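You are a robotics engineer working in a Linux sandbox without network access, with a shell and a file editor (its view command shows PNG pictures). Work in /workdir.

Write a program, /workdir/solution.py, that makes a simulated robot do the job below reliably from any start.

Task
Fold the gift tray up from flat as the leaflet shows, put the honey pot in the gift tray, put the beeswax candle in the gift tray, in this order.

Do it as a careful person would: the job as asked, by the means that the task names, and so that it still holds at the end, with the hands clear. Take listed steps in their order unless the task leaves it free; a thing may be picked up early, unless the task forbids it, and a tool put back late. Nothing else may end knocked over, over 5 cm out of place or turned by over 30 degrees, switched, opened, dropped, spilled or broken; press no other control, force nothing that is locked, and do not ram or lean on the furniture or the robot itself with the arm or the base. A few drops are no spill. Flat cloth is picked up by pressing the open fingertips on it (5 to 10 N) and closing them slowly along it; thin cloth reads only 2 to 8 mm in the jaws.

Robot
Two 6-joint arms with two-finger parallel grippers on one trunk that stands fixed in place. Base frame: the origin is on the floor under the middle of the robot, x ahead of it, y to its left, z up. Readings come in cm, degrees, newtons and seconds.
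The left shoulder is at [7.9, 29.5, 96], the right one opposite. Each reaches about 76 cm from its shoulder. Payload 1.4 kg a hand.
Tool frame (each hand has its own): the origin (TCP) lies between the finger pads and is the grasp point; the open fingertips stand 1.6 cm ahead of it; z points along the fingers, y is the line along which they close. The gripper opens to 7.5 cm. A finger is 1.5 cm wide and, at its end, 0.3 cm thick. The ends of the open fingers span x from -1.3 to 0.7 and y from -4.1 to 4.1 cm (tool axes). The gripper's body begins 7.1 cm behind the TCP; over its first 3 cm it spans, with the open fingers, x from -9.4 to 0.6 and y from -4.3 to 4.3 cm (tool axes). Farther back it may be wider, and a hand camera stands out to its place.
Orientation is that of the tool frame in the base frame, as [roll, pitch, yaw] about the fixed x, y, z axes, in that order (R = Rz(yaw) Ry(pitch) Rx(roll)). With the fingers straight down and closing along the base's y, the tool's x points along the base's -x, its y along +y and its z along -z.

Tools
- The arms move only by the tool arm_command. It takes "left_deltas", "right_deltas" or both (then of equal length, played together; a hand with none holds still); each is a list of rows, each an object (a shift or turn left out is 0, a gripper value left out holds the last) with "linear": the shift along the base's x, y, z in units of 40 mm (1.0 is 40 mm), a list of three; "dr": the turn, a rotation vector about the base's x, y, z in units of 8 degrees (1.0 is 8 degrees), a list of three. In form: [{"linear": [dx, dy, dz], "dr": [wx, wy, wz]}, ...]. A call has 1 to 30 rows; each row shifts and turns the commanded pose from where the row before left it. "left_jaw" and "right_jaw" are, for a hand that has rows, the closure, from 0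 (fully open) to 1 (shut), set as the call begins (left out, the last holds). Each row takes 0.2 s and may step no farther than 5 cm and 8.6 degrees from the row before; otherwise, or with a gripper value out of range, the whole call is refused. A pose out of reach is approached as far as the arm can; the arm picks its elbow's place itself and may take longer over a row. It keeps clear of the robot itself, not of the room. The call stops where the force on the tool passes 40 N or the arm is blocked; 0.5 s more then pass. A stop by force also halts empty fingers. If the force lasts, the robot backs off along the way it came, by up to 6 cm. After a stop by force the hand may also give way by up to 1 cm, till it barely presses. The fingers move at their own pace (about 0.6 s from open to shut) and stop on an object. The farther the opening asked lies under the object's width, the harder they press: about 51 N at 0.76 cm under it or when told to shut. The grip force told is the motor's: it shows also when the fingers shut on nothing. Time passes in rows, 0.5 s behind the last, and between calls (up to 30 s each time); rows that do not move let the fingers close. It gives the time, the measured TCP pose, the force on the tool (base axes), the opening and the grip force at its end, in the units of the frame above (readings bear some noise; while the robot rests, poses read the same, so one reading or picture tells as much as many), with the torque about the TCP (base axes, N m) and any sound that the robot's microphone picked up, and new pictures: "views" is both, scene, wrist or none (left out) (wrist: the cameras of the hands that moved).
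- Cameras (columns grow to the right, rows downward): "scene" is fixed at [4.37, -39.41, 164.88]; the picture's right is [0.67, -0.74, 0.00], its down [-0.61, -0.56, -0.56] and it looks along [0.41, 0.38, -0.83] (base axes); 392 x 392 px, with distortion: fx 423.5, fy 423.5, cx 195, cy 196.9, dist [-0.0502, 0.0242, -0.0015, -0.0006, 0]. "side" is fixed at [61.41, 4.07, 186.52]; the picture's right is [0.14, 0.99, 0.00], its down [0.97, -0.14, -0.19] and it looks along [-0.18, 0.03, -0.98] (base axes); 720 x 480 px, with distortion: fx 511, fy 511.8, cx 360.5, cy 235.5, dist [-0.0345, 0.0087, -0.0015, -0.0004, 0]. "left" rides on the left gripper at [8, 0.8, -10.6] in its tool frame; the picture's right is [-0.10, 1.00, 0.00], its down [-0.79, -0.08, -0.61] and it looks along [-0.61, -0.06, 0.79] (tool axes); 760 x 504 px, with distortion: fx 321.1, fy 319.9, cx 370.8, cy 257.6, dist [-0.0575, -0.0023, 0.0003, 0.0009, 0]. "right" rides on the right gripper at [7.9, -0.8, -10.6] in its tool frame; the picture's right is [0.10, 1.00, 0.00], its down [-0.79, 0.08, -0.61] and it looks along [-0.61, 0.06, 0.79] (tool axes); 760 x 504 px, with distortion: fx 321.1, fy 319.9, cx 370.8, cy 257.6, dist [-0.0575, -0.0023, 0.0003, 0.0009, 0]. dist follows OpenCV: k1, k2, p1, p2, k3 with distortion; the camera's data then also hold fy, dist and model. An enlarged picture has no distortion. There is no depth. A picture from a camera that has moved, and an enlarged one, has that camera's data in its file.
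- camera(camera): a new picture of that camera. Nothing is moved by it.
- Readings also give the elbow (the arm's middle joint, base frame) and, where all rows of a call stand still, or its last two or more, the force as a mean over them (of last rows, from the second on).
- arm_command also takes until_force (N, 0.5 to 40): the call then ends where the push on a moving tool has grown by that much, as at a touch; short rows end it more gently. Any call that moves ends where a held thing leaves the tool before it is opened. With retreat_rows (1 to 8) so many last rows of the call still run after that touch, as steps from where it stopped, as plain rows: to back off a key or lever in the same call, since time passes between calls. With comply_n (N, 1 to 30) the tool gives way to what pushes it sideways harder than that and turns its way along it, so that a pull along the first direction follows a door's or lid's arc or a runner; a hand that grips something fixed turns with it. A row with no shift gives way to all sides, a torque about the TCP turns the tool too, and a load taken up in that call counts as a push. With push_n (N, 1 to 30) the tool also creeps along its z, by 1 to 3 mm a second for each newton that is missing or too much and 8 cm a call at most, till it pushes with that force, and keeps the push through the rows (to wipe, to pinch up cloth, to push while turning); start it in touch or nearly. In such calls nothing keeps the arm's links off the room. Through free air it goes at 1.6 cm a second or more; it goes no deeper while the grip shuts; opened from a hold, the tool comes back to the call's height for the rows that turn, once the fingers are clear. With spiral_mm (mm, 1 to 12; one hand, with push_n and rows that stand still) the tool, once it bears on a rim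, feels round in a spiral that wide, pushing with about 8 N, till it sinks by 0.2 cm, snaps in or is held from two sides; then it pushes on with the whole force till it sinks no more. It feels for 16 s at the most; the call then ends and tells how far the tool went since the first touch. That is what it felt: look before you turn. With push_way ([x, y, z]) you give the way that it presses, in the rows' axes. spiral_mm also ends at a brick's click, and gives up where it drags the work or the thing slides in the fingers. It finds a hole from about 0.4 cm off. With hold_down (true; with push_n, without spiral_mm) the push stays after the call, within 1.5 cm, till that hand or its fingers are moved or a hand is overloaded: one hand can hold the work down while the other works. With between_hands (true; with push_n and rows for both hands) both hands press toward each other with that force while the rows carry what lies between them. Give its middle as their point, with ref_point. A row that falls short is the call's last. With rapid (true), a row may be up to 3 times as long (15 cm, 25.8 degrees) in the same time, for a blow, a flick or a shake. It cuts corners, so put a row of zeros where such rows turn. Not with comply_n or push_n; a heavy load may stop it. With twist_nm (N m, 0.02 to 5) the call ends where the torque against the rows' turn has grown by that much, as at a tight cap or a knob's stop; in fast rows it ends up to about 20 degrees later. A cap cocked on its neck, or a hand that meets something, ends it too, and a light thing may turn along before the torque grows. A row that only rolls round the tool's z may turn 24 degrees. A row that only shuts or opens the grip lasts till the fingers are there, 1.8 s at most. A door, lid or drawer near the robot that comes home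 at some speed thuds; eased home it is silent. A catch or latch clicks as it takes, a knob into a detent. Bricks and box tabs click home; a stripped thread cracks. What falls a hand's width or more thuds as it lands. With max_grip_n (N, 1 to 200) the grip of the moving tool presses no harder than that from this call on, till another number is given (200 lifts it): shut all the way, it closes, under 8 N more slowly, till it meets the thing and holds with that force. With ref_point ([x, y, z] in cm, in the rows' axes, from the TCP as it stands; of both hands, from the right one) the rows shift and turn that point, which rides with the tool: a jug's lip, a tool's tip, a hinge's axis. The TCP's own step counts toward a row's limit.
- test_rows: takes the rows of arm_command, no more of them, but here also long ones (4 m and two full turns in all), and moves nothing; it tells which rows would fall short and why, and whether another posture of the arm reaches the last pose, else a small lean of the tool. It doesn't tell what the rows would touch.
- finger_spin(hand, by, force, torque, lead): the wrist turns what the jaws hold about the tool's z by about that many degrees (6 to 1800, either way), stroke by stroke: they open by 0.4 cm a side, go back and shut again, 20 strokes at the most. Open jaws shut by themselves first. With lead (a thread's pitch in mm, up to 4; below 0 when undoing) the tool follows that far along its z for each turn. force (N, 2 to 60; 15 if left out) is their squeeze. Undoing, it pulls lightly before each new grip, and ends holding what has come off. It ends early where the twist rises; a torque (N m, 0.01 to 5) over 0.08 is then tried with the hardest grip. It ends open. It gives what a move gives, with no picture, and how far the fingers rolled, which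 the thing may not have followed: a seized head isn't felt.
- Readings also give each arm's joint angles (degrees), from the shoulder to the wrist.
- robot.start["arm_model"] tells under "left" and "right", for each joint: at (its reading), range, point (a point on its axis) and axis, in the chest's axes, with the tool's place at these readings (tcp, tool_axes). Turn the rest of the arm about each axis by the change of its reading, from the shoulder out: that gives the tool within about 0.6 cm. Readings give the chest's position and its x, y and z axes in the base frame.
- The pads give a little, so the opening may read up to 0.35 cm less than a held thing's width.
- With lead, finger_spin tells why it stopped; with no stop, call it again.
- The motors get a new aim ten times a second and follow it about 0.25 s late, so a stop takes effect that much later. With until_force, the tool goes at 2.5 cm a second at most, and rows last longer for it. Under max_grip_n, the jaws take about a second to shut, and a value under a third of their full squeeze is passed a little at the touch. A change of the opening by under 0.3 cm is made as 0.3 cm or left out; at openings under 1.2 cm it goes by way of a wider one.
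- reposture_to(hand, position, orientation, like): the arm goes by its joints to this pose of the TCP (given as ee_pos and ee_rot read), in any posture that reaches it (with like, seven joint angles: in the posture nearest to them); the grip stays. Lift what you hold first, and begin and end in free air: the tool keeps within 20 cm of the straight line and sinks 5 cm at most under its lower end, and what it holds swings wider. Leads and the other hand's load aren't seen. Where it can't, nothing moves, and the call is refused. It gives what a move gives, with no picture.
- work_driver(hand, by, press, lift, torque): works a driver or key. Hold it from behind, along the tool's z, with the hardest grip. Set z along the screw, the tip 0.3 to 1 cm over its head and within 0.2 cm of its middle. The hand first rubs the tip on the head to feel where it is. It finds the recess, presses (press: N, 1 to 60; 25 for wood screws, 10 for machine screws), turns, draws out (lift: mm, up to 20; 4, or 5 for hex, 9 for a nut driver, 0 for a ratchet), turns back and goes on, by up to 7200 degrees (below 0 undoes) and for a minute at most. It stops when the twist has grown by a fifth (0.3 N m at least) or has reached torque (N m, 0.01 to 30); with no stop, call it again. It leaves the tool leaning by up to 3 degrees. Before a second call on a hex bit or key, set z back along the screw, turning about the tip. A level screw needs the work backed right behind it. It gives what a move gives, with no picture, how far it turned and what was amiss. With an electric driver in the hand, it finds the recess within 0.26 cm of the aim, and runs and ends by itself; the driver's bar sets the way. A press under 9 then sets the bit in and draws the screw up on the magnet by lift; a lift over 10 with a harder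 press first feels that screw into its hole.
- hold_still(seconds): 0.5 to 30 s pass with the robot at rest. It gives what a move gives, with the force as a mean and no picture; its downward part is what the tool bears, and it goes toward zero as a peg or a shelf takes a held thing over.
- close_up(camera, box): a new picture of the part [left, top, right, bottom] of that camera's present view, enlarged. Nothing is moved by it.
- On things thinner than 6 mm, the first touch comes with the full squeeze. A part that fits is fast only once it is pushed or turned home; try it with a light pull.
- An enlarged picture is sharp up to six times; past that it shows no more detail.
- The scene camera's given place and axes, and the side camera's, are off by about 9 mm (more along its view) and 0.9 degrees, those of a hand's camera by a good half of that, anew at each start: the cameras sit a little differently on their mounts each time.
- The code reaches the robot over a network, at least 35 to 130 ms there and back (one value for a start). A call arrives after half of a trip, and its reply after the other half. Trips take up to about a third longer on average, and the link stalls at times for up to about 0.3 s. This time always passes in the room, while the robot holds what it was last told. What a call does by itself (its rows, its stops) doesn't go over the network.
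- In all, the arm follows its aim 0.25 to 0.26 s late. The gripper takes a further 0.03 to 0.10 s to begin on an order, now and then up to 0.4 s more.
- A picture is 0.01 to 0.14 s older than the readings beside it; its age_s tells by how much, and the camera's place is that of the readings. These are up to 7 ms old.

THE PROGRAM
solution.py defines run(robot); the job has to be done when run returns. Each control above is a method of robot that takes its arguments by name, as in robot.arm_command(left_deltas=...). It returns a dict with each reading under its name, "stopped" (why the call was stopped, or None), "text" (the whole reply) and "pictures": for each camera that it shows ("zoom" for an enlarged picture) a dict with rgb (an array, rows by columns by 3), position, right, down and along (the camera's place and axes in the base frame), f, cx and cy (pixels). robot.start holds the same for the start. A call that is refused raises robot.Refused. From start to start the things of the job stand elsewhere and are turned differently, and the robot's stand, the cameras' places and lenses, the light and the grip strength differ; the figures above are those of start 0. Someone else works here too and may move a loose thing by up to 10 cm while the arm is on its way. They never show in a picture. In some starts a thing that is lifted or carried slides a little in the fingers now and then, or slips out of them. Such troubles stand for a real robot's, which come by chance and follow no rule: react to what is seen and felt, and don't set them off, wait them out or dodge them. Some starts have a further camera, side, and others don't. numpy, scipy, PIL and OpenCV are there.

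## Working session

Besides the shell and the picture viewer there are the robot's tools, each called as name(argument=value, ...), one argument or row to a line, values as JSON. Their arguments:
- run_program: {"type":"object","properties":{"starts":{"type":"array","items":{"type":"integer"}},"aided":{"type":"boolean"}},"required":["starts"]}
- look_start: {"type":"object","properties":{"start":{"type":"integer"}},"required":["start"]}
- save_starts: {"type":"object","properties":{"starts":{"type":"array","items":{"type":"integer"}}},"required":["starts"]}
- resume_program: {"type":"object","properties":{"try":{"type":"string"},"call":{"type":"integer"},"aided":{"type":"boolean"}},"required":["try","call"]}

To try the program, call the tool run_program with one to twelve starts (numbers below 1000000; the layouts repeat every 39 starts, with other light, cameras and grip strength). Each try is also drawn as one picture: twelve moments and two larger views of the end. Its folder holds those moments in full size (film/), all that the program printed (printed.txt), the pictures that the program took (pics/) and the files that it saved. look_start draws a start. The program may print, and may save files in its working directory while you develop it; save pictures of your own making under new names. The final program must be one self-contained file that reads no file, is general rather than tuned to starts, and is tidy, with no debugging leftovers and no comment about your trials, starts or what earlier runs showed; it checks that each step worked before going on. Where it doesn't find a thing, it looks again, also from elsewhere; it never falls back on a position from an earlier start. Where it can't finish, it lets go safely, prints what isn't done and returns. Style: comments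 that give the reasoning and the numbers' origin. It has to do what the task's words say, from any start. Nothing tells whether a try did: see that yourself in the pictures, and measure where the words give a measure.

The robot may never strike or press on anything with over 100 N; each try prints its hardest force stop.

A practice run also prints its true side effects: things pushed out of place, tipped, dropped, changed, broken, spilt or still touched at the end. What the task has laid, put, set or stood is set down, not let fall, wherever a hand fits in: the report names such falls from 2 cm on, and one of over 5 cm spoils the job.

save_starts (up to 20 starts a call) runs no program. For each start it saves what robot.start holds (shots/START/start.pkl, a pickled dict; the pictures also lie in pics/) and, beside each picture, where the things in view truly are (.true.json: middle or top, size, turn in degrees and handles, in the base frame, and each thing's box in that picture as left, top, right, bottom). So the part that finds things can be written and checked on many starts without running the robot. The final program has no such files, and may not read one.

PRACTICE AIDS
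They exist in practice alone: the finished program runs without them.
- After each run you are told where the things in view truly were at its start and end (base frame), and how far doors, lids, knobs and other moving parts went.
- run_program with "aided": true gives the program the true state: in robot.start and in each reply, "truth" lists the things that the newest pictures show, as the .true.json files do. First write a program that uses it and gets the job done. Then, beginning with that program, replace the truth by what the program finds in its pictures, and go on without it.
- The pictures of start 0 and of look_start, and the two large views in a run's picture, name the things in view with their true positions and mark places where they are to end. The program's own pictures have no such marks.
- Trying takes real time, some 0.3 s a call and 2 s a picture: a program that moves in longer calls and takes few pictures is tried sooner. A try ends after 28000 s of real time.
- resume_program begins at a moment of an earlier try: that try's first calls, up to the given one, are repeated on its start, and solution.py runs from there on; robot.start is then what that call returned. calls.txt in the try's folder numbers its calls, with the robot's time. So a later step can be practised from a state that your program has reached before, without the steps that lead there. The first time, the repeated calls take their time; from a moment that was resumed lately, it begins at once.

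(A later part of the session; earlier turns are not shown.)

```bash
cd /workdir && wc -l src/*.py && cat src/f_job.py
```

```text
   56 src/a_base.py
  177 src/b_model.py
  162 src/c_arm.py
  371 src/d_see.py
  288 src/e_move.py
  619 src/f_job.py
  158 src/g_fill.py
 1831 total


# ---------------------------------------------------------------- folding

# A crease keeps this part of a bend that is held for some seconds, less about 3 degrees.
KEPT, SETTING_TIME = 0.615, 4.0
# A wall that leans out lifts its ears, and under 84 degrees they keep the rolled end's tabs out of their
# slots. An ear that sticks out is caught by the rising end flap and levers its wall outward.
WALL_ANGLE, EAR_ANGLE = 89.0, 93.0
# From 134 degrees on the roots of a wall's ears bear on the floor; this force takes it on to about 150.
CREASING_FORCE = 19.0
# With its ears folded in, a wall goes no farther than this before their tips meet the floor.
WALL_STOP = 94.0
FIRST_BEND, DROOP, ROCK = 115.0, 10.0, 65.0
SCOOP_GAP, EAR_GAP, STRADDLE = 5.5, 5.0, 3.0
SLIDING_FORCE, PIN_FORCE = 5.0, 11.0
# The card's friction on the table, and the moment (N cm) of the blank's weight about the table's edge.
FRICTION, TIPPING_MOMENT = 0.55, 3.6
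# Distances and directions from which the hands watch the tray; the later ones serve when it is not seen.
POSTS = (25, 90), (36, 90), (30, 60), (30, 115)
# The inner fingertip's way in rolling an end, as u, z, the hand's tilt and the opening: first it sweeps
# the flap up and over, then it tucks the inner wall down along the arc that this swings in.
SWEEP = [(20.0, 11.0, 22, 0.0), (19.5, 4.8, 22, 0.0), (17.0, 5.3, 22, 0.0), (15.0, 6.8, 22, 0.0), (13.0, 7.5, 22, 0.0),
         (10.5, 7.5, 22, 5.0), (9.0, 7.5, 22, 5.0), (6.6, 7.2, 22, 5.0)]
TUCK = [(4.7, 6.0, 22, 5.0), (4.7, 4.4, 12, 4.5), (5.2, 3.0, 4, 3.9), (5.6, 1.8, 0, 3.5), (6.1, 0.9, 0, 3.0),
        (6.8, 0.8, 0, 2.2)]


def springs_back_to(bend):
    return KEPT * bend - 3


def overbend_for(angle):
    return (angle + 3) / KEPT


def leanings(tilts=(14, 28), step=45):
    """(tilt, tool axes) for a finger that only has to press."""
    return [(tilt, pointing(camera, tilt, way)) for camera in range(90, 271, 45)
            for tilt, way in [(0, 0), *itertools.product(tilts, range(0, 360, step))]]


def dragging(poses):
    """The poses after the first, each with the force that presses the card down and overcomes its friction."""
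    return [pose.pressing(SLIDING_FORCE * (FRICTION * way / (length(way) + 0.05) - UP))
            for pose, way in zip(poses[1:], np.diff([pose.point for pose in poses], axis=0))]


class Folder(Mover):
    """The leaflet's steps. Each one looks before it touches the tray, and looks again at what it has done."""

    def __init__(self, robot):
        super().__init__(robot)
        self.presses = dict.fromkeys(SIGNS, 0)
        self.clicked, self.straightened = set(), set()
        self.outcomes = [{}]

    def survey(self):
        """Calibrates the arms on the flat blank, and finds it, the table's edge, the pot and the candle."""
        start = self.robot.start["pictures"]
        shots = [(arm, view, arm.joints_in(view)) for arm in self.arms for view in [View(start[arm.name])]]
        for arm in self.arms:
            self.synchronise(arm)
        # From the outside across the table, then back at its front edge, then forward at the things.
        stations = [((38, 27, 97), 110, 5, 0), ((30, 18, 93), 165, 15, 180), ((30, 27, 99), 180, 8, 0),
                    ((34, 36, 95), 200, 4, 180), ((33, 16, 96), 215, 4, 180)]
        for number, ((x, y, z), camera, tilt, way) in enumerate(stations):
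            x, y = [x, y] + min(self.variety - 1, 1) * self.dice.uniform(0, 6, 2)
            self.travel({arm: Pose([x, y * arm.side, z], pointing(camera * arm.side, tilt, way)) for arm in self.arms},
                        gaps=dict.fromkeys(self.arms, OPEN))
            shots += [(arm, *self.picture(arm)) for arm in self.arms]
            if number == 2:
                for arm in self.arms:
                    self.tracker.seat_camera(arm, [view for owner, view, _ in shots if owner is arm])
            if number >= 2 and self.make_out(shots):
                return
        raise Failed("the blank, the table's edge, the pot or the candle was not found")

    def make_out(self, shots):
        """Tries to find everything in the survey's pictures, taking the newest ones first."""
        self.tray.state[[0, 1, 5]] = 42, 0, 0
        self.tray.state[:] = search([view for _, view, _ in shots[-2:]], self.tray, 26, 2.0, 90, 5.0).state
        self.tracker.doubt(10, 30)
        sights = []
        for arm, view, joints in shots[::-1]:
            if self.tracker.fit(arm, view, joints, 6, 10):
                sights.append((arm, view, joints))
        for arm, view, joints in sights:
            arm.place_camera(view, arm.true_pose(joints), arm.error)
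        if not all(sum(owner is arm for owner, _, _ in sights) >= 2 for arm in self.arms):
            return False
        views = [view for _, view, _ in sights]
        self.edge = find_table_edge(views, self.tray)
        if self.edge is None:
            return False
        for name in SHAPES:
            self.things[name] = find_thing(name, views, self.tray, (self.edge + 4, -55), (self.edge + 40, 62))
        self.things = {name: foot for name, foot in self.things.items() if foot is not None}
        return len(self.things) == len(SHAPES)

    def watching(self, arm, distance=25, way=90):
        """A pose beside the tray from which this hand's camera sees it in the clear half of its picture."""
        axes = pointing(180 + 15 * arm.side, 35, -way * arm.side)
        point = self.tray.middle - axes @ [-1, 0, distance]
        return self.above(arm, Pose([max(point[0], 30), *point[1:]], axes), CRUISE)

    def begin_alone(self, options, what, gap):
        """Brings a hand to the first pose of the best (score, arm, poses, ...), while the other watches from afar."""
        idle = {arm: self.watching(arm, 36) for arm in self.arms}
        paths, *chosen = self.choose([(score, {arm: poses, self.other(arm): [idle[self.other(arm)]] * len(poses)},
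                                       arm, poses, *more) for score, arm, poses, *more in options], what)
        self.travel({arm: poses[0] for arm, poses in paths.items()}, gaps={chosen[0]: gap})
        return chosen

    def expect(self, hinges, *outcomes):
        """Notes the angles that a step may leave these creases at, the intended ones first."""
        angles = [*outcomes, [self.tray[hinge] for hinge in hinges]]
        self.outcomes = [dict(zip(hinges, np.atleast_1d(outcome))) for outcome in angles]

    def review(self, *post):
        """Sets both hands to watch, and finds what has become of the tray and where the things now stand."""
        self.travel({arm: self.watching(arm, *post) for arm in self.arms})
        for arm in self.arms:
            if length(arm.pose.point - arm.aim.point) > 1.2 or length(turn_vector(arm.pose.axes @ arm.aim.axes.T)) > 2.2:
                self.synchronise(arm)
        self.tray.lay()
        self.tracker.doubt(0.8, 4, folds={hinge: 8 if hinge in self.outcomes[0] else 2.5 for hinge in HINGES})
        for e in self.clicked:
            # A locked end holds its ears and the long walls square, and hides the edges that would show it.
            for hinge in [("wall", s) for s in SIGNS] + [("ear", e, s) for s in SIGNS]:
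                self.tray[hinge] = 89
                self.tracker.reset(36 + HINGES.index(hinge), 0.5)
        views = self.look(*self.arms, guesses=[self.tray.folded(outcome) for outcome in self.outcomes])
        self.outcomes = [{}]
        self.notice(views)
        edge = find_table_edge(views, self.tray)
        if edge is not None and abs(edge - self.edge) < 1.5:
            self.edge = edge

    def has_moved(self, *arms):
        """Looks at the tray once more, and tells whether it is no longer where the hands were sent for it."""
        before = self.tray.copy()
        self.look(*arms)
        return length(self.tray.middle - before.middle) > 1.5 or abs(wrap(self.tray.yaw - before.yaw)) > 6

    # ---- sliding the flat blank

    def slide(self, stages):
        """Slides the flat blank through these states with a fingertip of each hand pressed on it."""
        tray = self.tray
        choices = {arm: [] for arm in self.arms}
        for arm, (u, v) in itertools.product(self.arms, itertools.product((-11.5, -6, 0, 6, 11.5), (-8.5, 0, 8.5))):
            points = np.array([stage.at(u, v, CARD) for stage in stages])
            if points[:, 0].min() > self.edge + 3 and (points[2] - stages[2].middle)[1] * arm.side > 4:
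                # A finger that digs in as it is held back jams, and one that lifts loses the card.
                way = (points[-1] - points[0]) / (length(points[-1] - points[0]) + 1)
                postures = [(self.ease(arm, poses[::2]) - abs(arm.digs_in(poses[2], way)) - tilt / 150, poses)
                            for tilt, axes in leanings() for poses in [[touching(point, axes) for point in points]]]
                choices[arm] += sorted(postures, key=lambda posture: -posture[0])[:4]
        # Fingers far apart and on opposite sides of the middle steer best.
        options = [(min(a, b, apart(left[::2], 0, right[::2], 0) - 5) + length(left[0].point - right[0].point) / 30
                    - length(left[0].point + right[0].point - 2 * tray.middle) / 20,
                    {arm: [poses[0].moved(4 * UP), poses[0], *dragging(poses)]
                     for arm, poses in zip(self.arms, (left, right))})
                   for (a, left), (b, right) in itertools.product(*choices.values())]
        paths, = self.choose(options, "slide the blank")
        self.travel({arm: poses[0] for arm, poses in paths.items()}, gaps=dict.fromkeys(self.arms, 0.0))
        if self.has_moved(*self.arms):
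            return
        self.press({arm: poses[1] for arm, poses in paths.items()}, SLIDING_FORCE)
        # The soft arms trail and the fingers creep, so what is still missing is seen and made up.
        goal, spots = stages[-1], {arm: tray.local(arm.pose.point) for arm in self.arms}
        for _ in range(5):
            spin, shift = wrap(goal.yaw - tray.yaw), goal.middle - tray.middle
            creep = max(length(tray.local(arm.pose.point) - spot) for arm, spot in spots.items())
            if abs(spin) < 4 and length(shift) < 0.9 or creep > 3:
                break
            drags = {arm: dragging([Pose(arm.aim.turned(part * spin * UP, tray.middle).point + part * shift * [1, 1, 0],
                                         arm.aim.axes) for part in np.linspace(0, 1, 6)]) for arm in self.arms}
            if (min(self.room(arm, poses) for arm, poses in drags.items()) < 0.3 or self.objection(drags)
                    or max(length(arm.aim.point - arm.pose.point) for arm in self.arms) > 3.5):
                break
            self.move(drags, pace=1.5, rest=2)
            tray.move(0.85 * spin * UP, tray.middle, 0.85 * shift).lay()
            self.tracker.doubt(2, 10)
            self.look(*self.arms, span=4, loaded=True)
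        self.move({arm: [arm.pose.moved(UP), arm.pose.moved([0, 2 * arm.side, 6])] for arm in self.arms}, pace=2.5, rest=1)

    def way_to_edge(self):
        """The next stages toward lying lengthwise to the robot, with one end flap out over the table's edge."""
        askew = wrap(self.tray.yaw, 180)
        # The robot's column, at x = 8.2, stops the blank's end, which is up to 21 cm from its middle.
        x = max(self.edge + (9 if abs(askew) < 40 else 13), 31)
        plans = [self.tray.stages([x, lane], np.clip(-askew, -50, 50)) for lane in np.arange(-14, 15, 2)]
        # Both hands work best in the middle, but the blank must pass the pot and the candle.
        return max(plans, key=lambda plan: 10 * min(self.berth(*plan[1:]), 3) - abs(plan[-1].middle[1]))

    # ---- the creases

    def swing(self, arm, hinge, hold, angle):
        """Turns a gripped panel about its crease; the table holds the floor against it."""
        angles = np.linspace(self.tray.lay()[hinge], angle, int(abs(angle - self.tray[hinge]) / 12) + 2)
        self.go(arm, *[self.tray.folded({hinge: a}).place(hinge, hold) for a in angles[1:]], pace=0.9, rest=1)
        self.tray[hinge] = angle

    def crease(self, arm, hinge, hold, bend):
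        """Overbends a gripped panel, follows it back to where it stands by itself, and lets go."""
        self.swing(arm, hinge, hold, bend)
        self.wait(SETTING_TIME)
        self.swing(arm, hinge, hold, springs_back_to(bend))
        self.let_go(arm)

    def pinch(self, arm):
        self.grip(arm, 0)
        # The card reads 0.2 cm in the jaws.
        if arm.gap < 0.08:
            raise Failed("the fingers missed the card")

    def let_go(self, arm):
        self.grip(arm, STRADDLE)
        self.go(arm, arm.aim.back(4.5), pace=1.5)

    def wall_holds(self, s, places=(-3, 0, 3), leans=(-30, -15, 0, 15, 30)):
        return [on_panel(u, s * (WALL_HINGE + 2.3), lean - 90 * s, flip)
                for u in places for lean in leans for flip in SIGNS]

    def scoops(self, hand, s, places):
        """The three best ways (score, poses) for a hand to slip a finger under a flat wall and swing it up."""
        tray, wall, ways = self.tray, ("wall", s), []
        for hold in self.wall_holds(s, places):
            swing = [tray.folded({wall: a}).place(wall, hold) for a in (35, 80, FIRST_BEND, springs_back_to(FIRST_BEND))]
            # The lower fingertip goes 2.4 cm in under the wall, clear of the table, where it would jam.
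            entry = touching(tray.at(hold.point[0], s * (WALL_EDGE - 2.4), 0.6), swing[0].axes, SCOOP_GAP)
            outside = entry.moved(4.5 * s * tray.axes[:, 1])
            poses = [outside.moved(3 * UP), outside, entry]
            ways.append((min(self.ease(hand, poses, SCOOP_GAP), self.ease(hand, swing)),
                         poses + swing[1:] + [swing[-1].back(4.5)]))
        return sorted(ways, key=lambda way: -way[0])[:3]

    def in_turn(self, hand, scoop, helper, poses):
        """Both hands' poses in step: one waits under the wall till its helper has left, and then swings it."""
        poses = poses + [poses[0], self.above(helper, poses[0], CRUISE), self.watching(helper)]
        return {hand: scoop[:2] + scoop[2:3] * (len(poses) - 2) + scoop[3:],
                helper: poses + [self.watching(helper, 36)] * len(scoop[3:])}

    def scoop(self, hand, wall, entry, pivot, axis, tip):
        """Has the blank tipped about an axis by tip(degrees) till a wall's edge is up, and goes in under it."""
        flat = self.tray
        spot = wall, flat.local(entry.point)[0], wall[1] * WALL_EDGE
        rate = np.radians(np.cross(axis, flat.face(*spot)[0] - pivot)[2])
        tipped, edge = [flat.copy().move(a * axis, pivot) for a in np.arange(-1, 7, 0.1) / rate], flat.face(*spot)[0]
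        # The edge should be 2 cm up; the fingertip just gets under it at 1.4.
        for least in 2.0, 1.8, 1.6, 1.4, 1.4:
< truncated lines 263-380 >
...comfort(self.tray) + 0.5 for stages in self.ways_across()))

    def turn_across(self):
        """Drags the tray round by a wall; where the wrist can't do all of the turn, half of it is done."""
        tray, options = self.tray, []
        for stages, count, s, upright in itertools.product(self.ways_across(), (5, 3), SIGNS, (0, 1)):
            wall, berth = ("wall", s), min(self.berth(*stages[1:]), 3)
            held = [stage.folded({wall: max(tray[wall], 85 * upright)}) for stage in stages[:count]]
            for arm, hold in itertools.product(self.arms, self.wall_holds(s, (0,))):
                poses = [stage.place(wall, hold) for stage in [tray, *held[::2], stages[count - 1]]]
                poses = [poses[0].back(4.5)] + poses + [poses[-1].back(4.5)]
                room = min(self.ease(arm, poses, STRADDLE), berth, 1.5)
                if room > 0.2:
                    score = min(room, 0.8) * count + (room + berth + self.comfort(stages[-1])) / 4
                    options.append((score, arm, poses, wall, hold, held))
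        arm, _, wall, hold, held = self.begin_alone(options, "turn the tray", STRADDLE)
        if self.has_moved(*self.arms):
            return
        hold = self.take(arm, wall, hold)
        self.go(arm, *[stage.place(wall, hold).moved(0.7 * UP) for stage in [tray, *held[1:]]])
        tray.state[:6] = held[-1].state[:6]
        self.go(arm, tray.place(wall, hold), pace=0.5)
        self.let_go(arm)

    def pin(self, works, spots, swept, what, gap):
        """Chooses among (score, arm, poses, ...) for one hand, and pins the floor at one of the spots with the other.

        The pinning hand keeps clear of the tray as it is and as it will be (swept). Returns the
        working hand, which is then at its first pose, its poses and the rest; None if the tray has moved.
        """
        tray, options, walls = self.tray, [], self.tray.rim("floor")
        for worker in self.arms:
            holder = self.other(worker)
            best = sorted((work for work in works if work[1] is worker and work[0] > 0), key=lambda work: -work[0])[:6]
            for spot, (tilt, axes) in itertools.product(spots, leanings((14, 21, 28, 35), 30)) if best else ():
                touch = touching(tray.at(*spot, CARD), axes)
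                pin = [touch.moved(7.5 * UP), touch]
                b = min(2 * finger_room(touch, 0, walls) - 0.5, self.spare(holder, pin))
                if b > 0:
                    b = min(b, self.ease(holder, pin, 0, tray), self.ease(holder, pin[1:], 0, swept))
                for a, _, poses, *more in best if b > 0.1 else ():
                    c = apart(poses, gap, pin[1:], 0) - 5
                    options.append((min(a, b, c) + (a + b + min(c, 3)) / 10 - tilt / 80,
                                    {worker: poses, holder: pin + [touch.pressing(-PIN_FORCE * UP)] * (len(poses) - 2)},
                                    worker, *more))
        paths, worker, *more = self.choose(options, what)
        holder, before = self.other(worker), tray.copy()
        self.travel({arm: poses[0] for arm, poses in paths.items()}, gaps={worker: gap, holder: 0})
        if self.has_moved(*self.arms):
            return None
        touch, = tray.follow(before, paths[holder][1:2])
        self.press({holder: touch}, PIN_FORCE)
        self.tracker.doubt(0.3, 1.5)
        self.look(worker)
        return worker, tray.follow(before, paths[worker]), *more

    def unpin(self, holder):
        self.go(holder, holder.pose, holder.pose.moved(7.5 * UP), pace=2)

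    def set_wall(self, s):
        """Pushes a wall over the floor and presses its crease, so that it stands upright afterward."""
        tray, wall, works = self.tray, ("wall", s), []
        bend, inward = overbend_for(WALL_ANGLE), -s * tray.axes[:, 1]
        top = np.array([tray.face(wall, u, s * WALL_EDGE)[0] for u in np.arange(-6, 6, 0.3)])
        # The push is square to the overbent wall. A wall that has been pressed before and still leans needs more.
        push = (CREASING_FORCE + 1.5 * self.presses[s]) * (0.47 * inward - 0.88 * UP)
        for arm, u, (tilt, axes) in itertools.product(self.arms, (-3, 3), leanings((20, 35))):
            if axes[:, 2] @ inward > -0.01 and tray.at(u, 0)[1] * arm.side > tray.middle[1] * arm.side:
                faces = [tray.folded({wall: a}).face(wall, u, s * (WALL_HINGE + 4.1)) for a in np.linspace(tray[wall], bend, 9)]
                arc = [touching(point, axes, 0, normal) for point, normal in faces]
                poses = [arc[0].moved(5 * UP - 2.5 * inward), arc[0].moved(-2.5 * inward)] + arc
                # A flank that overhangs the wall's top edge would jam on it.
                flank = min(finger_room(arc[0], 0, top) + 0.5, 0.3)
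                room = min(self.ease(arm, poses, 0, tray, wall), 2)
                works.append((min(room + axes[:, 2] @ inward, 3 * room, 1.5 + 4 * flank), arm, poses + [arc[-1].pressing(push)]))
        taken = self.pin(works, [(u, -2.5 * s) for u in (-5, 5)], tray.folded({wall: bend}), "push a wall over", 0)
        if taken:
            arm, (*poses, _) = taken
            self.expect([wall, ("ear", 1, s), ("ear", -1, s)], (WALL_ANGLE, -23, -23), (94, -42, -42), (82, -5, -5))
            self.go(arm, *poses[:3], pace=0.8, rest=1)
            self.insist(arm, poses[3:], 5.5)
            self.presses[s] += 1
            self.go(arm, poses[-1].pressing(push))
            self.wait(SETTING_TIME)
            self.go(arm, poses[-1], *poses[-3::-2], poses[0])
            self.unpin(self.other(arm))

    def arm_at(self, e):
        """The arm on the side of this end of the crosswise tray."""
        return self.arm(e * self.tray.axes[1, 0])

    def fold_ear(self, e, s):
        """Grips an ear from above and swings it in across the end."""
        tray, arm, ear, works = self.tray, self.arm_at(e), ("ear", e, s), []
        # The whole swing is more than the wrist can roll, so one finger pushes the ear as far as 20 degrees.
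        angles = np.linspace(max(tray[ear], 20), overbend_for(EAR_ANGLE), 5)
        for lean, flip in itertools.product((-30, -15, 0, 15, 30), SIGNS):
            hold = on_panel(e * (EAR_HINGE + 4.2), s * (WALL_HINGE + 2.4), lean - 90 * s, flip)
            swing = [tray.folded({ear: a}).place(ear, hold) for a in angles]
            astride = Pose(tray.place(ear, hold).point, swing[0].axes)
            poses = [astride.moved(4.5 * UP), astride] + swing
            works.append((min(self.ease(arm, poses[:2], EAR_GAP, tray), self.ease(arm, swing, 0.3, tray, ear)),
                          arm, poses, hold))
        places = (6, 11.5) if tray["outer", -e] < 10 else (6,)
        taken = self.pin(works, [(-e * u, v) for u in places for v in (-2, 2)], tray, "fold an ear", EAR_GAP)
        if taken:
            _, poses, hold = taken
            self.expect([ear], 90, 65, 45, 22)
            self.go(arm, *poses[:3])
            self.pinch(arm)
            tray[ear] = angles[0]
            hold = tray.hold_of(ear, arm.pose)
            tray["wall", s] = WALL_ANGLE
            self.crease(arm, ear, hold, angles[-1])
            self.unpin(self.other(arm))

    def straighten(self, s):
        """Bends a wall with folded ears in again, since its crease's friction keeps any lean that it is given."""
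        tray, wall, options = self.tray, ("wall", s), []
        self.straightened.add(s)
        for arm, hold in itertools.product(self.arms, self.wall_holds(s)):
            poses = [tray.place(wall, hold).back(4.5), tray.place(wall, hold), tray.folded({wall: WALL_STOP}).place(wall, hold)]
            options.append((self.ease(arm, poses, STRADDLE, tray, wall), arm, poses, hold))
        arm, _, hold = self.begin_alone(options, "straighten a wall", STRADDLE)
        if self.has_moved(*self.arms):
            return
        self.expect([wall], WALL_ANGLE)
        hold = self.take(arm, wall, hold)
        self.swing(arm, wall, hold, WALL_STOP + 4)
        self.swing(arm, wall, hold, WALL_ANGLE)
        self.let_go(arm)

    def raise_end(self, e):
        """Rocks the tray up over the crease of an end flap, which lies on the table; the flap then stands off it."""
        tray, flap, options = self.tray, ("outer", e), []
        pivot, axis = tray.at(e * OUTER_HINGE, 0), e * tray.axes[:, 1]
        for arm, s in itertools.product(self.arms, SIGNS):
            wall = ("wall", s)
            for hold in self.wall_holds(s, leans=(-35, -20, -8, 8, 20, 35)):
                pose, firm = tray.place(wall, hold), tray.folded({wall: WALL_STOP}).place(wall, hold)
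                poses = [pose.back(4.5), pose] + [firm.turned(a * axis, pivot) for a in np.linspace(0, ROCK, 5)]
                room = min(self.ease(arm, poses[:2], STRADDLE, tray, wall), self.ease(arm, poses))
                options.append((room * max(-poses[-1].axes[2, 2], 0.1), arm, poses, wall, hold))
        arm, _, wall, hold = self.begin_alone(options, "rock the tray", STRADDLE)
        if self.has_moved(*self.arms):
            return
        self.expect([flap], springs_back_to(ROCK) - 5, 20)
        hold = self.take(arm, wall, hold)
        # Held against its stop, the wall is not worked loose by the rocking.
        self.swing(arm, wall, hold, WALL_STOP)
        pivot, axis = tray.at(e * OUTER_HINGE, 0), e * tray.axes[:, 1]
        poses = [arm.aim.turned(a * axis, pivot) for a in np.linspace(0, ROCK, 7)]
        self.go(arm, *poses[1:], pace=0.9)
        self.wait(SETTING_TIME)
        self.go(arm, *poses[-2::-1], pace=0.9)
        self.swing(arm, wall, hold, WALL_ANGLE)
        self.let_go(arm)

    def way_round(self, e):
        """The inner fingertip's way in rolling this end, from the state that it is in."""
        if self.tray["top", e] + self.tray["inner", e] < 60:
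            return SWEEP + TUCK
        # An end that has sprung open again lies over its ears like a roof. The outer finger takes it up
        # by its corner; the inner one, 5.9 cm farther in and 3 cm higher, passes over the roof.
        way = [(OUTER_HINGE + END_HEIGHT * cos(a) - 6.0, END_HEIGHT * sin(a) + 2.8, 38, 6.5)
               for a in np.linspace(self.tray["outer", e], 85, 4)]
        (u, z, *hand) = way[0]
        return [(u + 2, 12, *hand), (u + 2, z, *hand), *way, *TUCK]

    def roll_end(self, e):
        """Sweeps an end flap up and over with one finger while the other backs it, and seats its tabs."""
        tray, arm, way, works = self.tray, self.arm_at(e), self.way_round(e), []
        inward = angle_of(*(-e * tray.axes[:2, 0]))
        for camera in (90, -90):
            poses = []
            for u, z, tilt, gap in way:
                axes = pointing(inward + camera, tilt, inward)
                closing = axes[:, 1] * np.sign(axes[:, 1] @ unit(inward))
                poses.append(Pose(tray.at(e * u, 0, z) - gap / 2 * closing, axes))
            works.append((min(self.ease(arm, [pose], gap) for pose, (*_, gap) in zip(poses, way)), arm, poses))
        spots = [(-e * u, v) for u in (4, 5, 6) for v in (-3, -1.5, 0, 1.5, 3)]
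        taken = self.pin(works, spots, tray, "roll an end", way[0][3])
        if taken:
            hinges, stood = [("outer", e), ("top", e), ("inner", e)], tray["outer", e] > 80
            self.expect(hinges, (52, 42, 68), (90, 70, 110), (52, 30, 5), (25, 42, 68))
            self.heard, self.straightened = "", set()
            for (*_, gap), pose in zip(way[1:], taken[1][1:]):
                self.insist(arm, [pose], 4.0, gap=gap, pace=0.6)
            self.seat_tabs(arm, e)
            self.unpin(self.other(arm))
            # An end that stood by itself even before has its tabs in, whether they were heard or not.
            if "click" in self.heard or stood:
                self.clicked.add(e)
                self.outcomes.insert(0, dict.fromkeys(hinges, 90))
                self.travel({self.other(arm): self.watching(self.other(arm))})
                self.level_top(arm, e)

    def seat_tabs(self, arm, e):
        """Pinches the rolled end shut and draws its inner wall down, which puts the tabs into their slots."""
        # The tabs scrape over the floor for their last 2 cm, and jam unless they are pushed from low down.
        for height in (0.9, 1.9, 1.4):
            pose = Pose(self.tray.at(e * EAR_HINGE, 0, height), arm.aim.axes)
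            self.nudge(arm, pose, gap=0 if height < 1 else None)
            self.grip(arm, 0)
            if abs(arm.gap - 3 * CARD) > 0.2:
                raise Failed("the end did not close round its ears")
            # Lightly shut fingers slip on the outer wall and take the inner one down with them.
            self.grip(arm, 0, 6)
            self.nudge(arm, pose.moved(-0.5 * UP).pressing(-11 * UP), rest=2)
            self.nudge(arm, arm.pose)
            if "click" in self.heard:
                break
            self.grip(arm, 1.4)
        self.grip(arm, STRADDLE)
        self.go(arm, pose.moved(7 * UP), pace=1.5)

    def level_top(self, arm, e):
        """Presses the strip on top of a rolled end level, since its creases' friction leaves it 10 degrees short."""
        # Turned by 40 degrees, the shut fingertips span the strip with half a cm to spare on either side.
        touches = [Pose(self.tray.at(e * (EAR_HINGE - 0.45), 0, END_HEIGHT), turn(spin * UP) @ arm.aim.axes)
                   for spin in (40, -40)]
        touch = max(touches, key=lambda pose: self.ease(arm, [pose]))
        self.go(arm, touch.moved(2.5 * UP), gap=0, pace=1.5)
        self.press({arm: touch}, 17)
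        self.go(arm, arm.pose, touch.moved(3 * UP))

    def locked(self, e):
        return e in self.clicked and self.tray["outer", e] > 75

    def next_fold(self):
        """The leaflet's first step that is not done yet, as (method, arguments...); None when the tray stands."""
        tray = self.tray
        low, high = sorted(SIGNS, key=lambda s: tray["wall", s])
        open_ends = [e for e in SIGNS if not self.locked(e)]
        if tray["wall", high] < 40:
            stages = self.way_to_edge()
            there = (abs(stages[-1].middle - tray.middle)[:2] < [1.5, 4]).all() and abs(wrap(tray.yaw, 180)) < 7
            return (self.first_wall,) if there else (self.slide, stages)
        if tray["wall", low] < 40:
            return self.second_wall, low
        if open_ends and not self.lies_across():
            return (self.turn_across,)
        walls = [low, high] if len(open_ends) == 2 else []
        todo = ([(self.set_wall, s) for s in walls if tray["wall", s] < 84 and max(tray["ear", e, s] for e in SIGNS) < 45]
                + [(self.fold_ear, e, s) for e in open_ends for s in SIGNS if not 78 < tray["ear", e, s] < 105]
                + [(self.raise_end, e) for e in open_ends if tray["outer", e] < 27]
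                + [(self.straighten, s) for s in walls if tray["wall", s] < 85 and s not in self.straightened]
                + [(self.roll_end, e) for e in open_ends])
        return todo[0] if todo else None
```

```bash
cd /workdir && cat src/a_base.py src/b_model.py
```

```text
import collections
import contextlib
import copy
import itertools

import cv2
import numpy as np
from scipy import ndimage
from scipy.spatial.transform import Rotation

# Lengths are in cm, angles in degrees, forces in N. TABLE is the top's nominal height: the
# calibration shifts each arm's frame until the flat blank lies at it.
TABLE = 74.0
FORWARD, LEFT, UP = np.eye(3)
SIGNS = (1, -1)


class Failed(Exception):
    """A step could not be done; the text says why."""


class Slipped(Failed):
    """The robot ended a move because what it held has left the fingers."""


def sin(a):
    return np.sin(np.radians(a))


def cos(a):
    return np.cos(np.radians(a))


def angle_of(x, y):
    return np.degrees(np.arctan2(y, x))


def unit(azimuth):
    return np.array([cos(azimuth), sin(azimuth), 0.0])


def turn(vector):
    """Rotation matrix of a rotation vector in degrees."""
    return cv2.Rodrigues(np.radians(np.asarray(vector, float)))[0]


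def turn_vector(matrix):
    return Rotation.from_matrix(matrix).as_rotvec(degrees=True)


def wrap(angle, period=360.0):
    return (angle + period / 2) % period - period / 2


def length(vector):
    return np.linalg.norm(vector, axis=-1)


# ---------------------------------------------------------------- the tray's shape

# The blank as measured flat, in cm from the floor's middle: u runs along it, v across it.
CARD = 0.3
WALL_HINGE, WALL_EDGE = 5.65, 11.0
EAR_HINGE = 8.49
OUTER_HINGE, TOP_HINGE, INNER_HINGE, INNER_EDGE = 8.83, 14.14, 14.81, 20.0
END_HEIGHT = TOP_HINGE - OUTER_HINGE + CARD


def make_panels():
    """name -> (parent, hinge point, hinge axis, outline, cut edges as runs of corners)."""
    floor = [(8.8, 5.65), (-8.8, 5.65), (-8.8, -5.65), (8.8, -5.65)]
    panels = {"floor": (None, None, None, floor, [])}
    for s in SIGNS:
        wall = [(8.58, s * WALL_HINGE), (8.58, s * WALL_EDGE), (-8.58, s * WALL_EDGE), (-8.58, s * WALL_HINGE)]
        panels["wall", s] = ("floor", (0, s * WALL_HINGE), (s, 0), wall, [wall[1:3]])
        for e in SIGNS:
            ear = [(e * u, s * v) for u, v in ((8.58, 10.78), (11.3, 10.6), (13.8, 9.25), (13.8, 6.35),
                                               (13.45, 6.0), (8.58, 6.0))]
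            panels["ear", e, s] = (("wall", s), (e * EAR_HINGE, 0), (0, -e), ear, [ear])
    for e in SIGNS:
        parent = "floor"
        for name, u0, u1, v0, v1 in (("outer", OUTER_HINGE, TOP_HINGE, 5.8, 5.8),
                                     ("top", TOP_HINGE, INNER_HINGE, 5.4, 5.4),
                                     ("inner", INNER_HINGE, INNER_EDGE, 5.35, 5.13)):
            box = [(e * u0, v0), (e * u1, v1), (e * u1, -v1), (e * u0, -v0)]
            cuts = [] if name == "top" else [box[:2], box[2:]]
            if name == "inner":
                cuts += [[(e * u, v0), (e * u, v1)] for u, v0, v1 in (
                    (u1, -1.8, 1.8), (u1, 4.2, 5.1), (u1, -4.2, -5.1), (20.33, 2.2, 3.8), (20.33, -2.2, -3.8))]
            panels[name, e] = (parent, (e * u0, 0), (0, -e), box, cuts)
            parent = (name, e)
    return panels


PANELS = make_panels()
HINGES = [name for name in PANELS if name != "floor"]
RIMS = {name: np.concatenate([np.linspace([*a, 0], [*b, 0], int(length(np.subtract(a, b))) + 1, endpoint=False)
                              for a, b in zip(outline, outline[1:] + outline[:1])])
        for name, (_, _, _, outline, _) in PANELS.items()}


def make_edge_points(spacing=0.45):
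    """Points along every cut edge and floor slot: panel number, place, direction out of the card."""
    number, place, outward = [], [], []

    def add(k, a, b, inside):
        a, b = np.array(a), np.array(b)
        length = np.linalg.norm(b - a)
        normal = np.array([b[1] - a[1], a[0] - b[0]]) / length
        normal *= np.sign(normal @ (a - inside))
        count = int(length / spacing)
        for t in (np.arange(count) + 0.5) / max(count, 1):
            number.append(k)
            place.append([*(a + t * (b - a)), 0.0])
            outward.append([*normal, 0.0])

    for k, (_, _, _, outline, cuts) in enumerate(PANELS.values()):
        for run in cuts:
            for a, b in zip(run, run[1:]):
                add(k, a, b, np.mean(outline, 0))
    for e in SIGNS:
        for s in SIGNS:
            add(0, (e * 8.0, s * 1.9), (e * 8.0, s * 4.1), np.zeros(2))
            add(0, (e * 8.0, s * 1.8), (e * 8.46, s * 1.8), np.zeros(2))
            add(0, (e * 8.0, s * 4.17), (e * 8.46, s * 4.17), np.array([0, s * 9.0]))
    return np.array(number), np.array(place), np.array(outward)


EDGE_PANEL, EDGE_PLACE, EDGE_OUT = make_edge_points()


class Tray:
    """The tray's state as one vector: middle (3), lean (2), direction of u (1), then each crease's angle."""

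    def __init__(self, state):
        self.state = state

    @property
    def middle(self):
        return self.state[:3].copy()

    @property
    def yaw(self):
        return self.state[5]

    @property
    def axes(self):
        return turn([*self.state[3:5], 0]) @ turn(self.yaw * UP)

    def __getitem__(self, hinge):
        return self.state[6 + HINGES.index(hinge)]

    def __setitem__(self, hinge, angle):
        self.state[6 + HINGES.index(hinge)] = angle

    def copy(self):
        return Tray(self.state.copy())

    def at(self, u, v, z=0.0):
        """A point of the base frame; z counts from the floor's underside."""
        return self.state[:3] + self.axes @ [u, v, z]

    def local(self, point):
        return (point - self.state[:3]) @ self.axes

    def move(self, vector=np.zeros(3), about=np.zeros(3), shift=np.zeros(3)):
        """Turns the whole tray about a point, then shifts it."""
        axes = turn(vector) @ self.axes
        self.state[:3] = about + turn(vector) @ (self.state[:3] - about) + shift
        lean = np.cross(UP, axes[:, 2]) / np.sinc(np.arccos(min(axes[2, 2], 1.0)) / np.pi)
        self.state[3:5] = np.degrees(lean[:2])
        self.state[5] = angle_of(*(turn(-np.degrees(lean)) @ axes)[:2, 0])
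        return self

    def lay(self):
        self.state[2:5] = TABLE, 0.0, 0.0
        return self

    def folded(self, angles):
        """A copy with these creases at these angles."""
        tray = self.copy()
        for hinge, angle in angles.items():
            tray[hinge] = angle
        return tray

    def frame(self, panel):
        return [part[1 + HINGES.index(panel)] for part in self.frames()]

    def place(self, panel, hold):
        """The hand's pose for a grip on a panel."""
        rotation, shift = self.frame(panel)
        return Pose(rotation @ hold.point + shift, rotation @ hold.axes)

    def face(self, panel, u, v):
        """A point of a panel's outer face (the blank's underside), and the direction out of that face."""
        rotation, shift = self.frame(panel)
        return rotation @ [u, v, -CARD / 2] + shift, -rotation[:, 2]

    def follow(self, before, poses):
        """Poses that were planned for the tray in an earlier place, carried along to this one."""
        spin = wrap(self.yaw - before.yaw) * UP
        return [pose.turned(spin, before.middle).moved(self.middle - before.middle) for pose in poses]

    def hold_of(self, panel, pose):
        """The grip that a hand in this pose has on a panel."""
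        rotation, shift = self.frame(panel)
        axes = rotation.T @ pose.axes
        return on_panel(*((pose.point - shift) @ rotation)[:2], angle_of(*axes[:2, 2]), np.sign(axes[2, 1]))

    def frames(self):
        """Each panel's rotation and shift, from the flat blank's middle plane into the base frame."""
        frames = {"floor": (self.axes, self.at(0, 0, CARD / 2))}
        for name, angle in zip(HINGES, self.state[6:]):
            parent, point, axis = PANELS[name][:3]
            point, fold = np.array([*point, 0.0]), turn(np.array([*axis, 0.0]) * angle)
            rotation, shift = frames[parent]
            frames[name] = (rotation @ fold, shift + rotation @ (point - fold @ point))
        return np.array([r for r, _ in frames.values()]), np.array([t for _, t in frames.values()])

    def outlines(self):
        """The corners of every panel in the base frame."""
        return [np.c_[panel[3], np.zeros(len(panel[3]))] @ rotation.T + shift
                for rotation, shift, panel in zip(*self.frames(), PANELS.values())]

    def rim(self, without=None):
        """Points along the panels' outlines."""
        return np.concatenate([RIMS[name] @ rotation.T + shift
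                               for name, rotation, shift in zip(PANELS, *self.frames()) if name != without])

    def stages(self, middle, spin):
        """Five states on the way to a place and through a turn about the vertical."""
        shift = np.array([*middle[:2], TABLE]) - self.middle
        return [self.copy().move(part * spin * UP, self.middle, part * shift) for part in np.linspace(0, 1, 5)]
```

```bash
cd /workdir && sed -n 255,385p src/f_job.py
```

```text
            view = self.picture(hand)[0]
            contrast, best = max((edge_contrast(view, state, *spot), k) for k, state in enumerate(tipped))
            if contrast < 1:
                raise Failed("the wall's edge was not seen")
            edge = tipped[best].face(*spot)[0]
            if least < edge[2] - TABLE < 4.4:
                return self.go(hand, entry.moved((edge - flat.face(*spot)[0]) * [1, 1, 0]), pace=0.8)
        raise Failed("the blank did not tip up")

    def stand_up(self, hand, s):
        """Shuts the fingers on the wall that lies on the lower one, and folds it."""
        tray, wall = self.tray, ("wall", s)
        self.expect([wall], springs_back_to(FIRST_BEND) - 5, 45, 22)
        self.pinch(hand)
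        # The closing finger lifts this side of the blank and pushes it away a little.
        tray.move(7 * s * tray.axes[:, 0], tray.at(0, -s * WALL_HINGE), -0.9 * s * tray.axes[:, 1])
        tray[wall] = 27
        self.tracker.doubt(1.0, 3, 3, {wall: 5})
        self.look(self.other(hand), loaded=True)
        self.go(self.other(hand), self.watching(self.other(hand), 36), pace=3)
        self.crease(hand, wall, tray.hold_of(wall, hand.pose), FIRST_BEND)

    def seesaw_presses(self, presser, s):
        """(score, poses, lever) for pressing the end flap down beyond the table's edge, off its side s."""
        tray = self.tray
        for lever, v, tilt in itertools.product((2.6, 1.9, 1.5, 1.2, 0.9, 0.6), (2.5, 4.5), (15, 21, 26, 30)):
            point = tray.at(0, -s * v, CARD)
            point += tray.axes[:, 0] * (self.edge - lever - point[0]) / tray.axes[0, 0]
            touch = touching(point, pointing(180, tilt, 180))
            poses = [touch.moved([3.5, 0, 3]), touch, touch.moved(-0.25 * lever * UP).pressing(-TIPPING_MOMENT / lever * UP),
                     touch.moved([0.4, 0, 0.4])]
            # The edge is known to about 0.5 cm. The robot's guard lets a hand nearer the more it leans
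            # back, but from 21 degrees on the gripper's wide root is in the way of the rising blank.
            promise = np.exp(-0.5 / lever ** 2 - (max(tilt - 21, 0) / 15) ** 2)
            yield promise * min(self.ease(presser, poses) + 1, 2), poses, lever

    def first_wall(self):
        """Seesaws the blank on the table's edge to get under a long wall, and folds that."""
        far, options = np.sign(self.tray.axes[0, 0]), []
        for hand in self.arms:
            presser, s = self.other(hand), int(far * hand.side)
            for (a, scoop), (b, press, lever) in itertools.product(self.scoops(hand, s, (3 * far, 5.5 * far)),
                                                                   self.seesaw_presses(presser, s)):
                a = min(a, apart(scoop[1:3], SCOOP_GAP, press[1:3], 0) - 3, 2)
                options.append((min(a, 1 + a / 10) * max(b, 0), self.in_turn(hand, scoop, presser, press),
                                hand, ("wall", s), lever))
        paths, hand, wall, lever = self.choose(options, "seesaw the blank")
        presser = self.other(hand)
        self.travel({arm: poses[0] for arm, poses in paths.items()}, gaps={hand: SCOOP_GAP, presser: 0})
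        if self.has_moved(*self.arms):
            return
        self.move({arm: poses[1:2] for arm, poses in paths.items()}, pace=0.5)

        def tip(more):
            force = np.clip(TIPPING_MOMENT / lever * more / 10 - presser.force[2], 0, 12)
            self.go(presser, presser.aim.moved(-lever * sin(more) * UP).pressing(-force * UP), pace=0.3, rest=1)

        self.scoop(hand, wall, paths[hand][2], np.array([self.edge, 0, TABLE]), -LEFT, tip)
        self.go(presser, *paths[presser][3:5], pace=0.5)
        self.travel({presser: self.watching(presser)})
        self.stand_up(hand, wall[1])

    def take(self, arm, panel, hold):
        """Goes down over a standing panel from just above it and grips it. Returns the grip as it came out."""
        pose = self.tray.place(panel, hold)
        self.go(arm, pose.back(4.5), pose)
        self.pinch(arm)
        return self.tray.hold_of(panel, arm.pose)

    def second_wall(self, s):
        """Tips the blank up by the standing wall to get under the other one, and folds that."""
        tray, standing, options = self.tray, ("wall", -s), []
        pivot, axis = tray.at(0, -s * WALL_HINGE), s * tray.axes[:, 0]
        for hand in self.arms:
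            holder = self.other(hand)
            for (a, scoop), hold in itertools.product(self.scoops(hand, s, (-3, 0, 3)), self.wall_holds(-s)):
                pose = tray.place(standing, hold)
                poses = [pose.back(4.5), pose, pose.turned(24 * axis, pivot)]
                b = min(self.ease(holder, poses, STRADDLE), apart(scoop[:3], SCOOP_GAP, poses, STRADDLE) - 5)
                options.append((min(a, b) + (a + b) / 10, self.in_turn(hand, scoop, holder, poses), hand, hold))
        paths, hand, hold = self.choose(options, "tip the blank up")
        holder, before = self.other(hand), tray.copy()
        self.travel({arm: poses[0] for arm, poses in paths.items()}, gaps={hand: SCOOP_GAP, holder: STRADDLE})
        if self.has_moved(*self.arms):
            return
        outside, entry = tray.follow(before, paths[hand][1:3])
        self.go(hand, outside)
        self.take(holder, standing, hold)
        upright = holder.aim

        def tip(more):
            self.go(holder, holder.aim.turned(more * axis, pivot), pace=0.6, rest=1)

        # The crease opens by some degrees before it bears the blank's weight.
        tip(DROOP)
        self.scoop(hand, ("wall", s), entry, pivot, axis, tip)
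        self.go(holder, upright, pace=0.6)
        self.let_go(holder)
        self.travel({holder: self.watching(holder)})
        self.stand_up(hand, s)

    def comfort(self, tray):
        """How well a crosswise tray lies: the hands need 10 cm round its ears, and reach best at x = 35, y = 0."""
        ears = np.array([tray.at(12 * e, WALL_HINGE * s) for e in SIGNS for s in SIGNS])
        room = min(length(ears - foot).min() for foot in self.things.values())
        return min(room, 10) / 2 - (tray.middle[1] / 8) ** 2 - abs(tray.middle[0] - 35) / 8

    def ways_across(self):
        """The stages of the best ways to lie crosswise, turning either way, so that each hand has one end."""
        places = list(itertools.product(np.maximum([32, 35, 38], self.edge + 7), range(-8, 11, 2)))
        return [max((self.tray.stages(place, spin) for place in places),
                    key=lambda plan: min(self.berth(*plan[1:]), 3) + self.comfort(plan[-1]))
                for spin in wrap(np.array([90, -90]) - self.tray.yaw) if abs(spin) < 110]

    def lies_across(self):
        return (abs(wrap(self.tray.yaw - 90, 180)) < 15
                and all(self.comfort(stages[-1]) < self.comfort(self.tray) + 0.5 for stages in self.ways_across()))

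    def turn_across(self):
        """Drags the tray round by a wall; where the wrist can't do all of the turn, half of it is done."""
        tray, options = self.tray, []
        for stages, count, s, upright in itertools.product(self.ways_across(), (5, 3), SIGNS, (0, 1)):
            wall, berth = ("wall", s), min(self.berth(*stages[1:]), 3)
            held = [stage.folded({wall: max(tray[wall], 85 * upright)}) for stage in stages[:count]]
            for arm, hold in itertools.product(self.arms, self.wall_holds(s, (0,))):
                poses = [stage.place(wall, hold) for stage in [tray, *held[::2], stages[count - 1]]]
                poses = [poses[0].back(4.5)] + poses + [poses[-1].back(4.5)]
                room = min(self.ease(arm, poses, STRADDLE), berth, 1.5)
                if room > 0.2:
                    score = min(room, 0.8) * count + (room + berth + self.comfort(stages[-1])) / 4
                    options.append((score, arm, poses, wall, hold, held))
```

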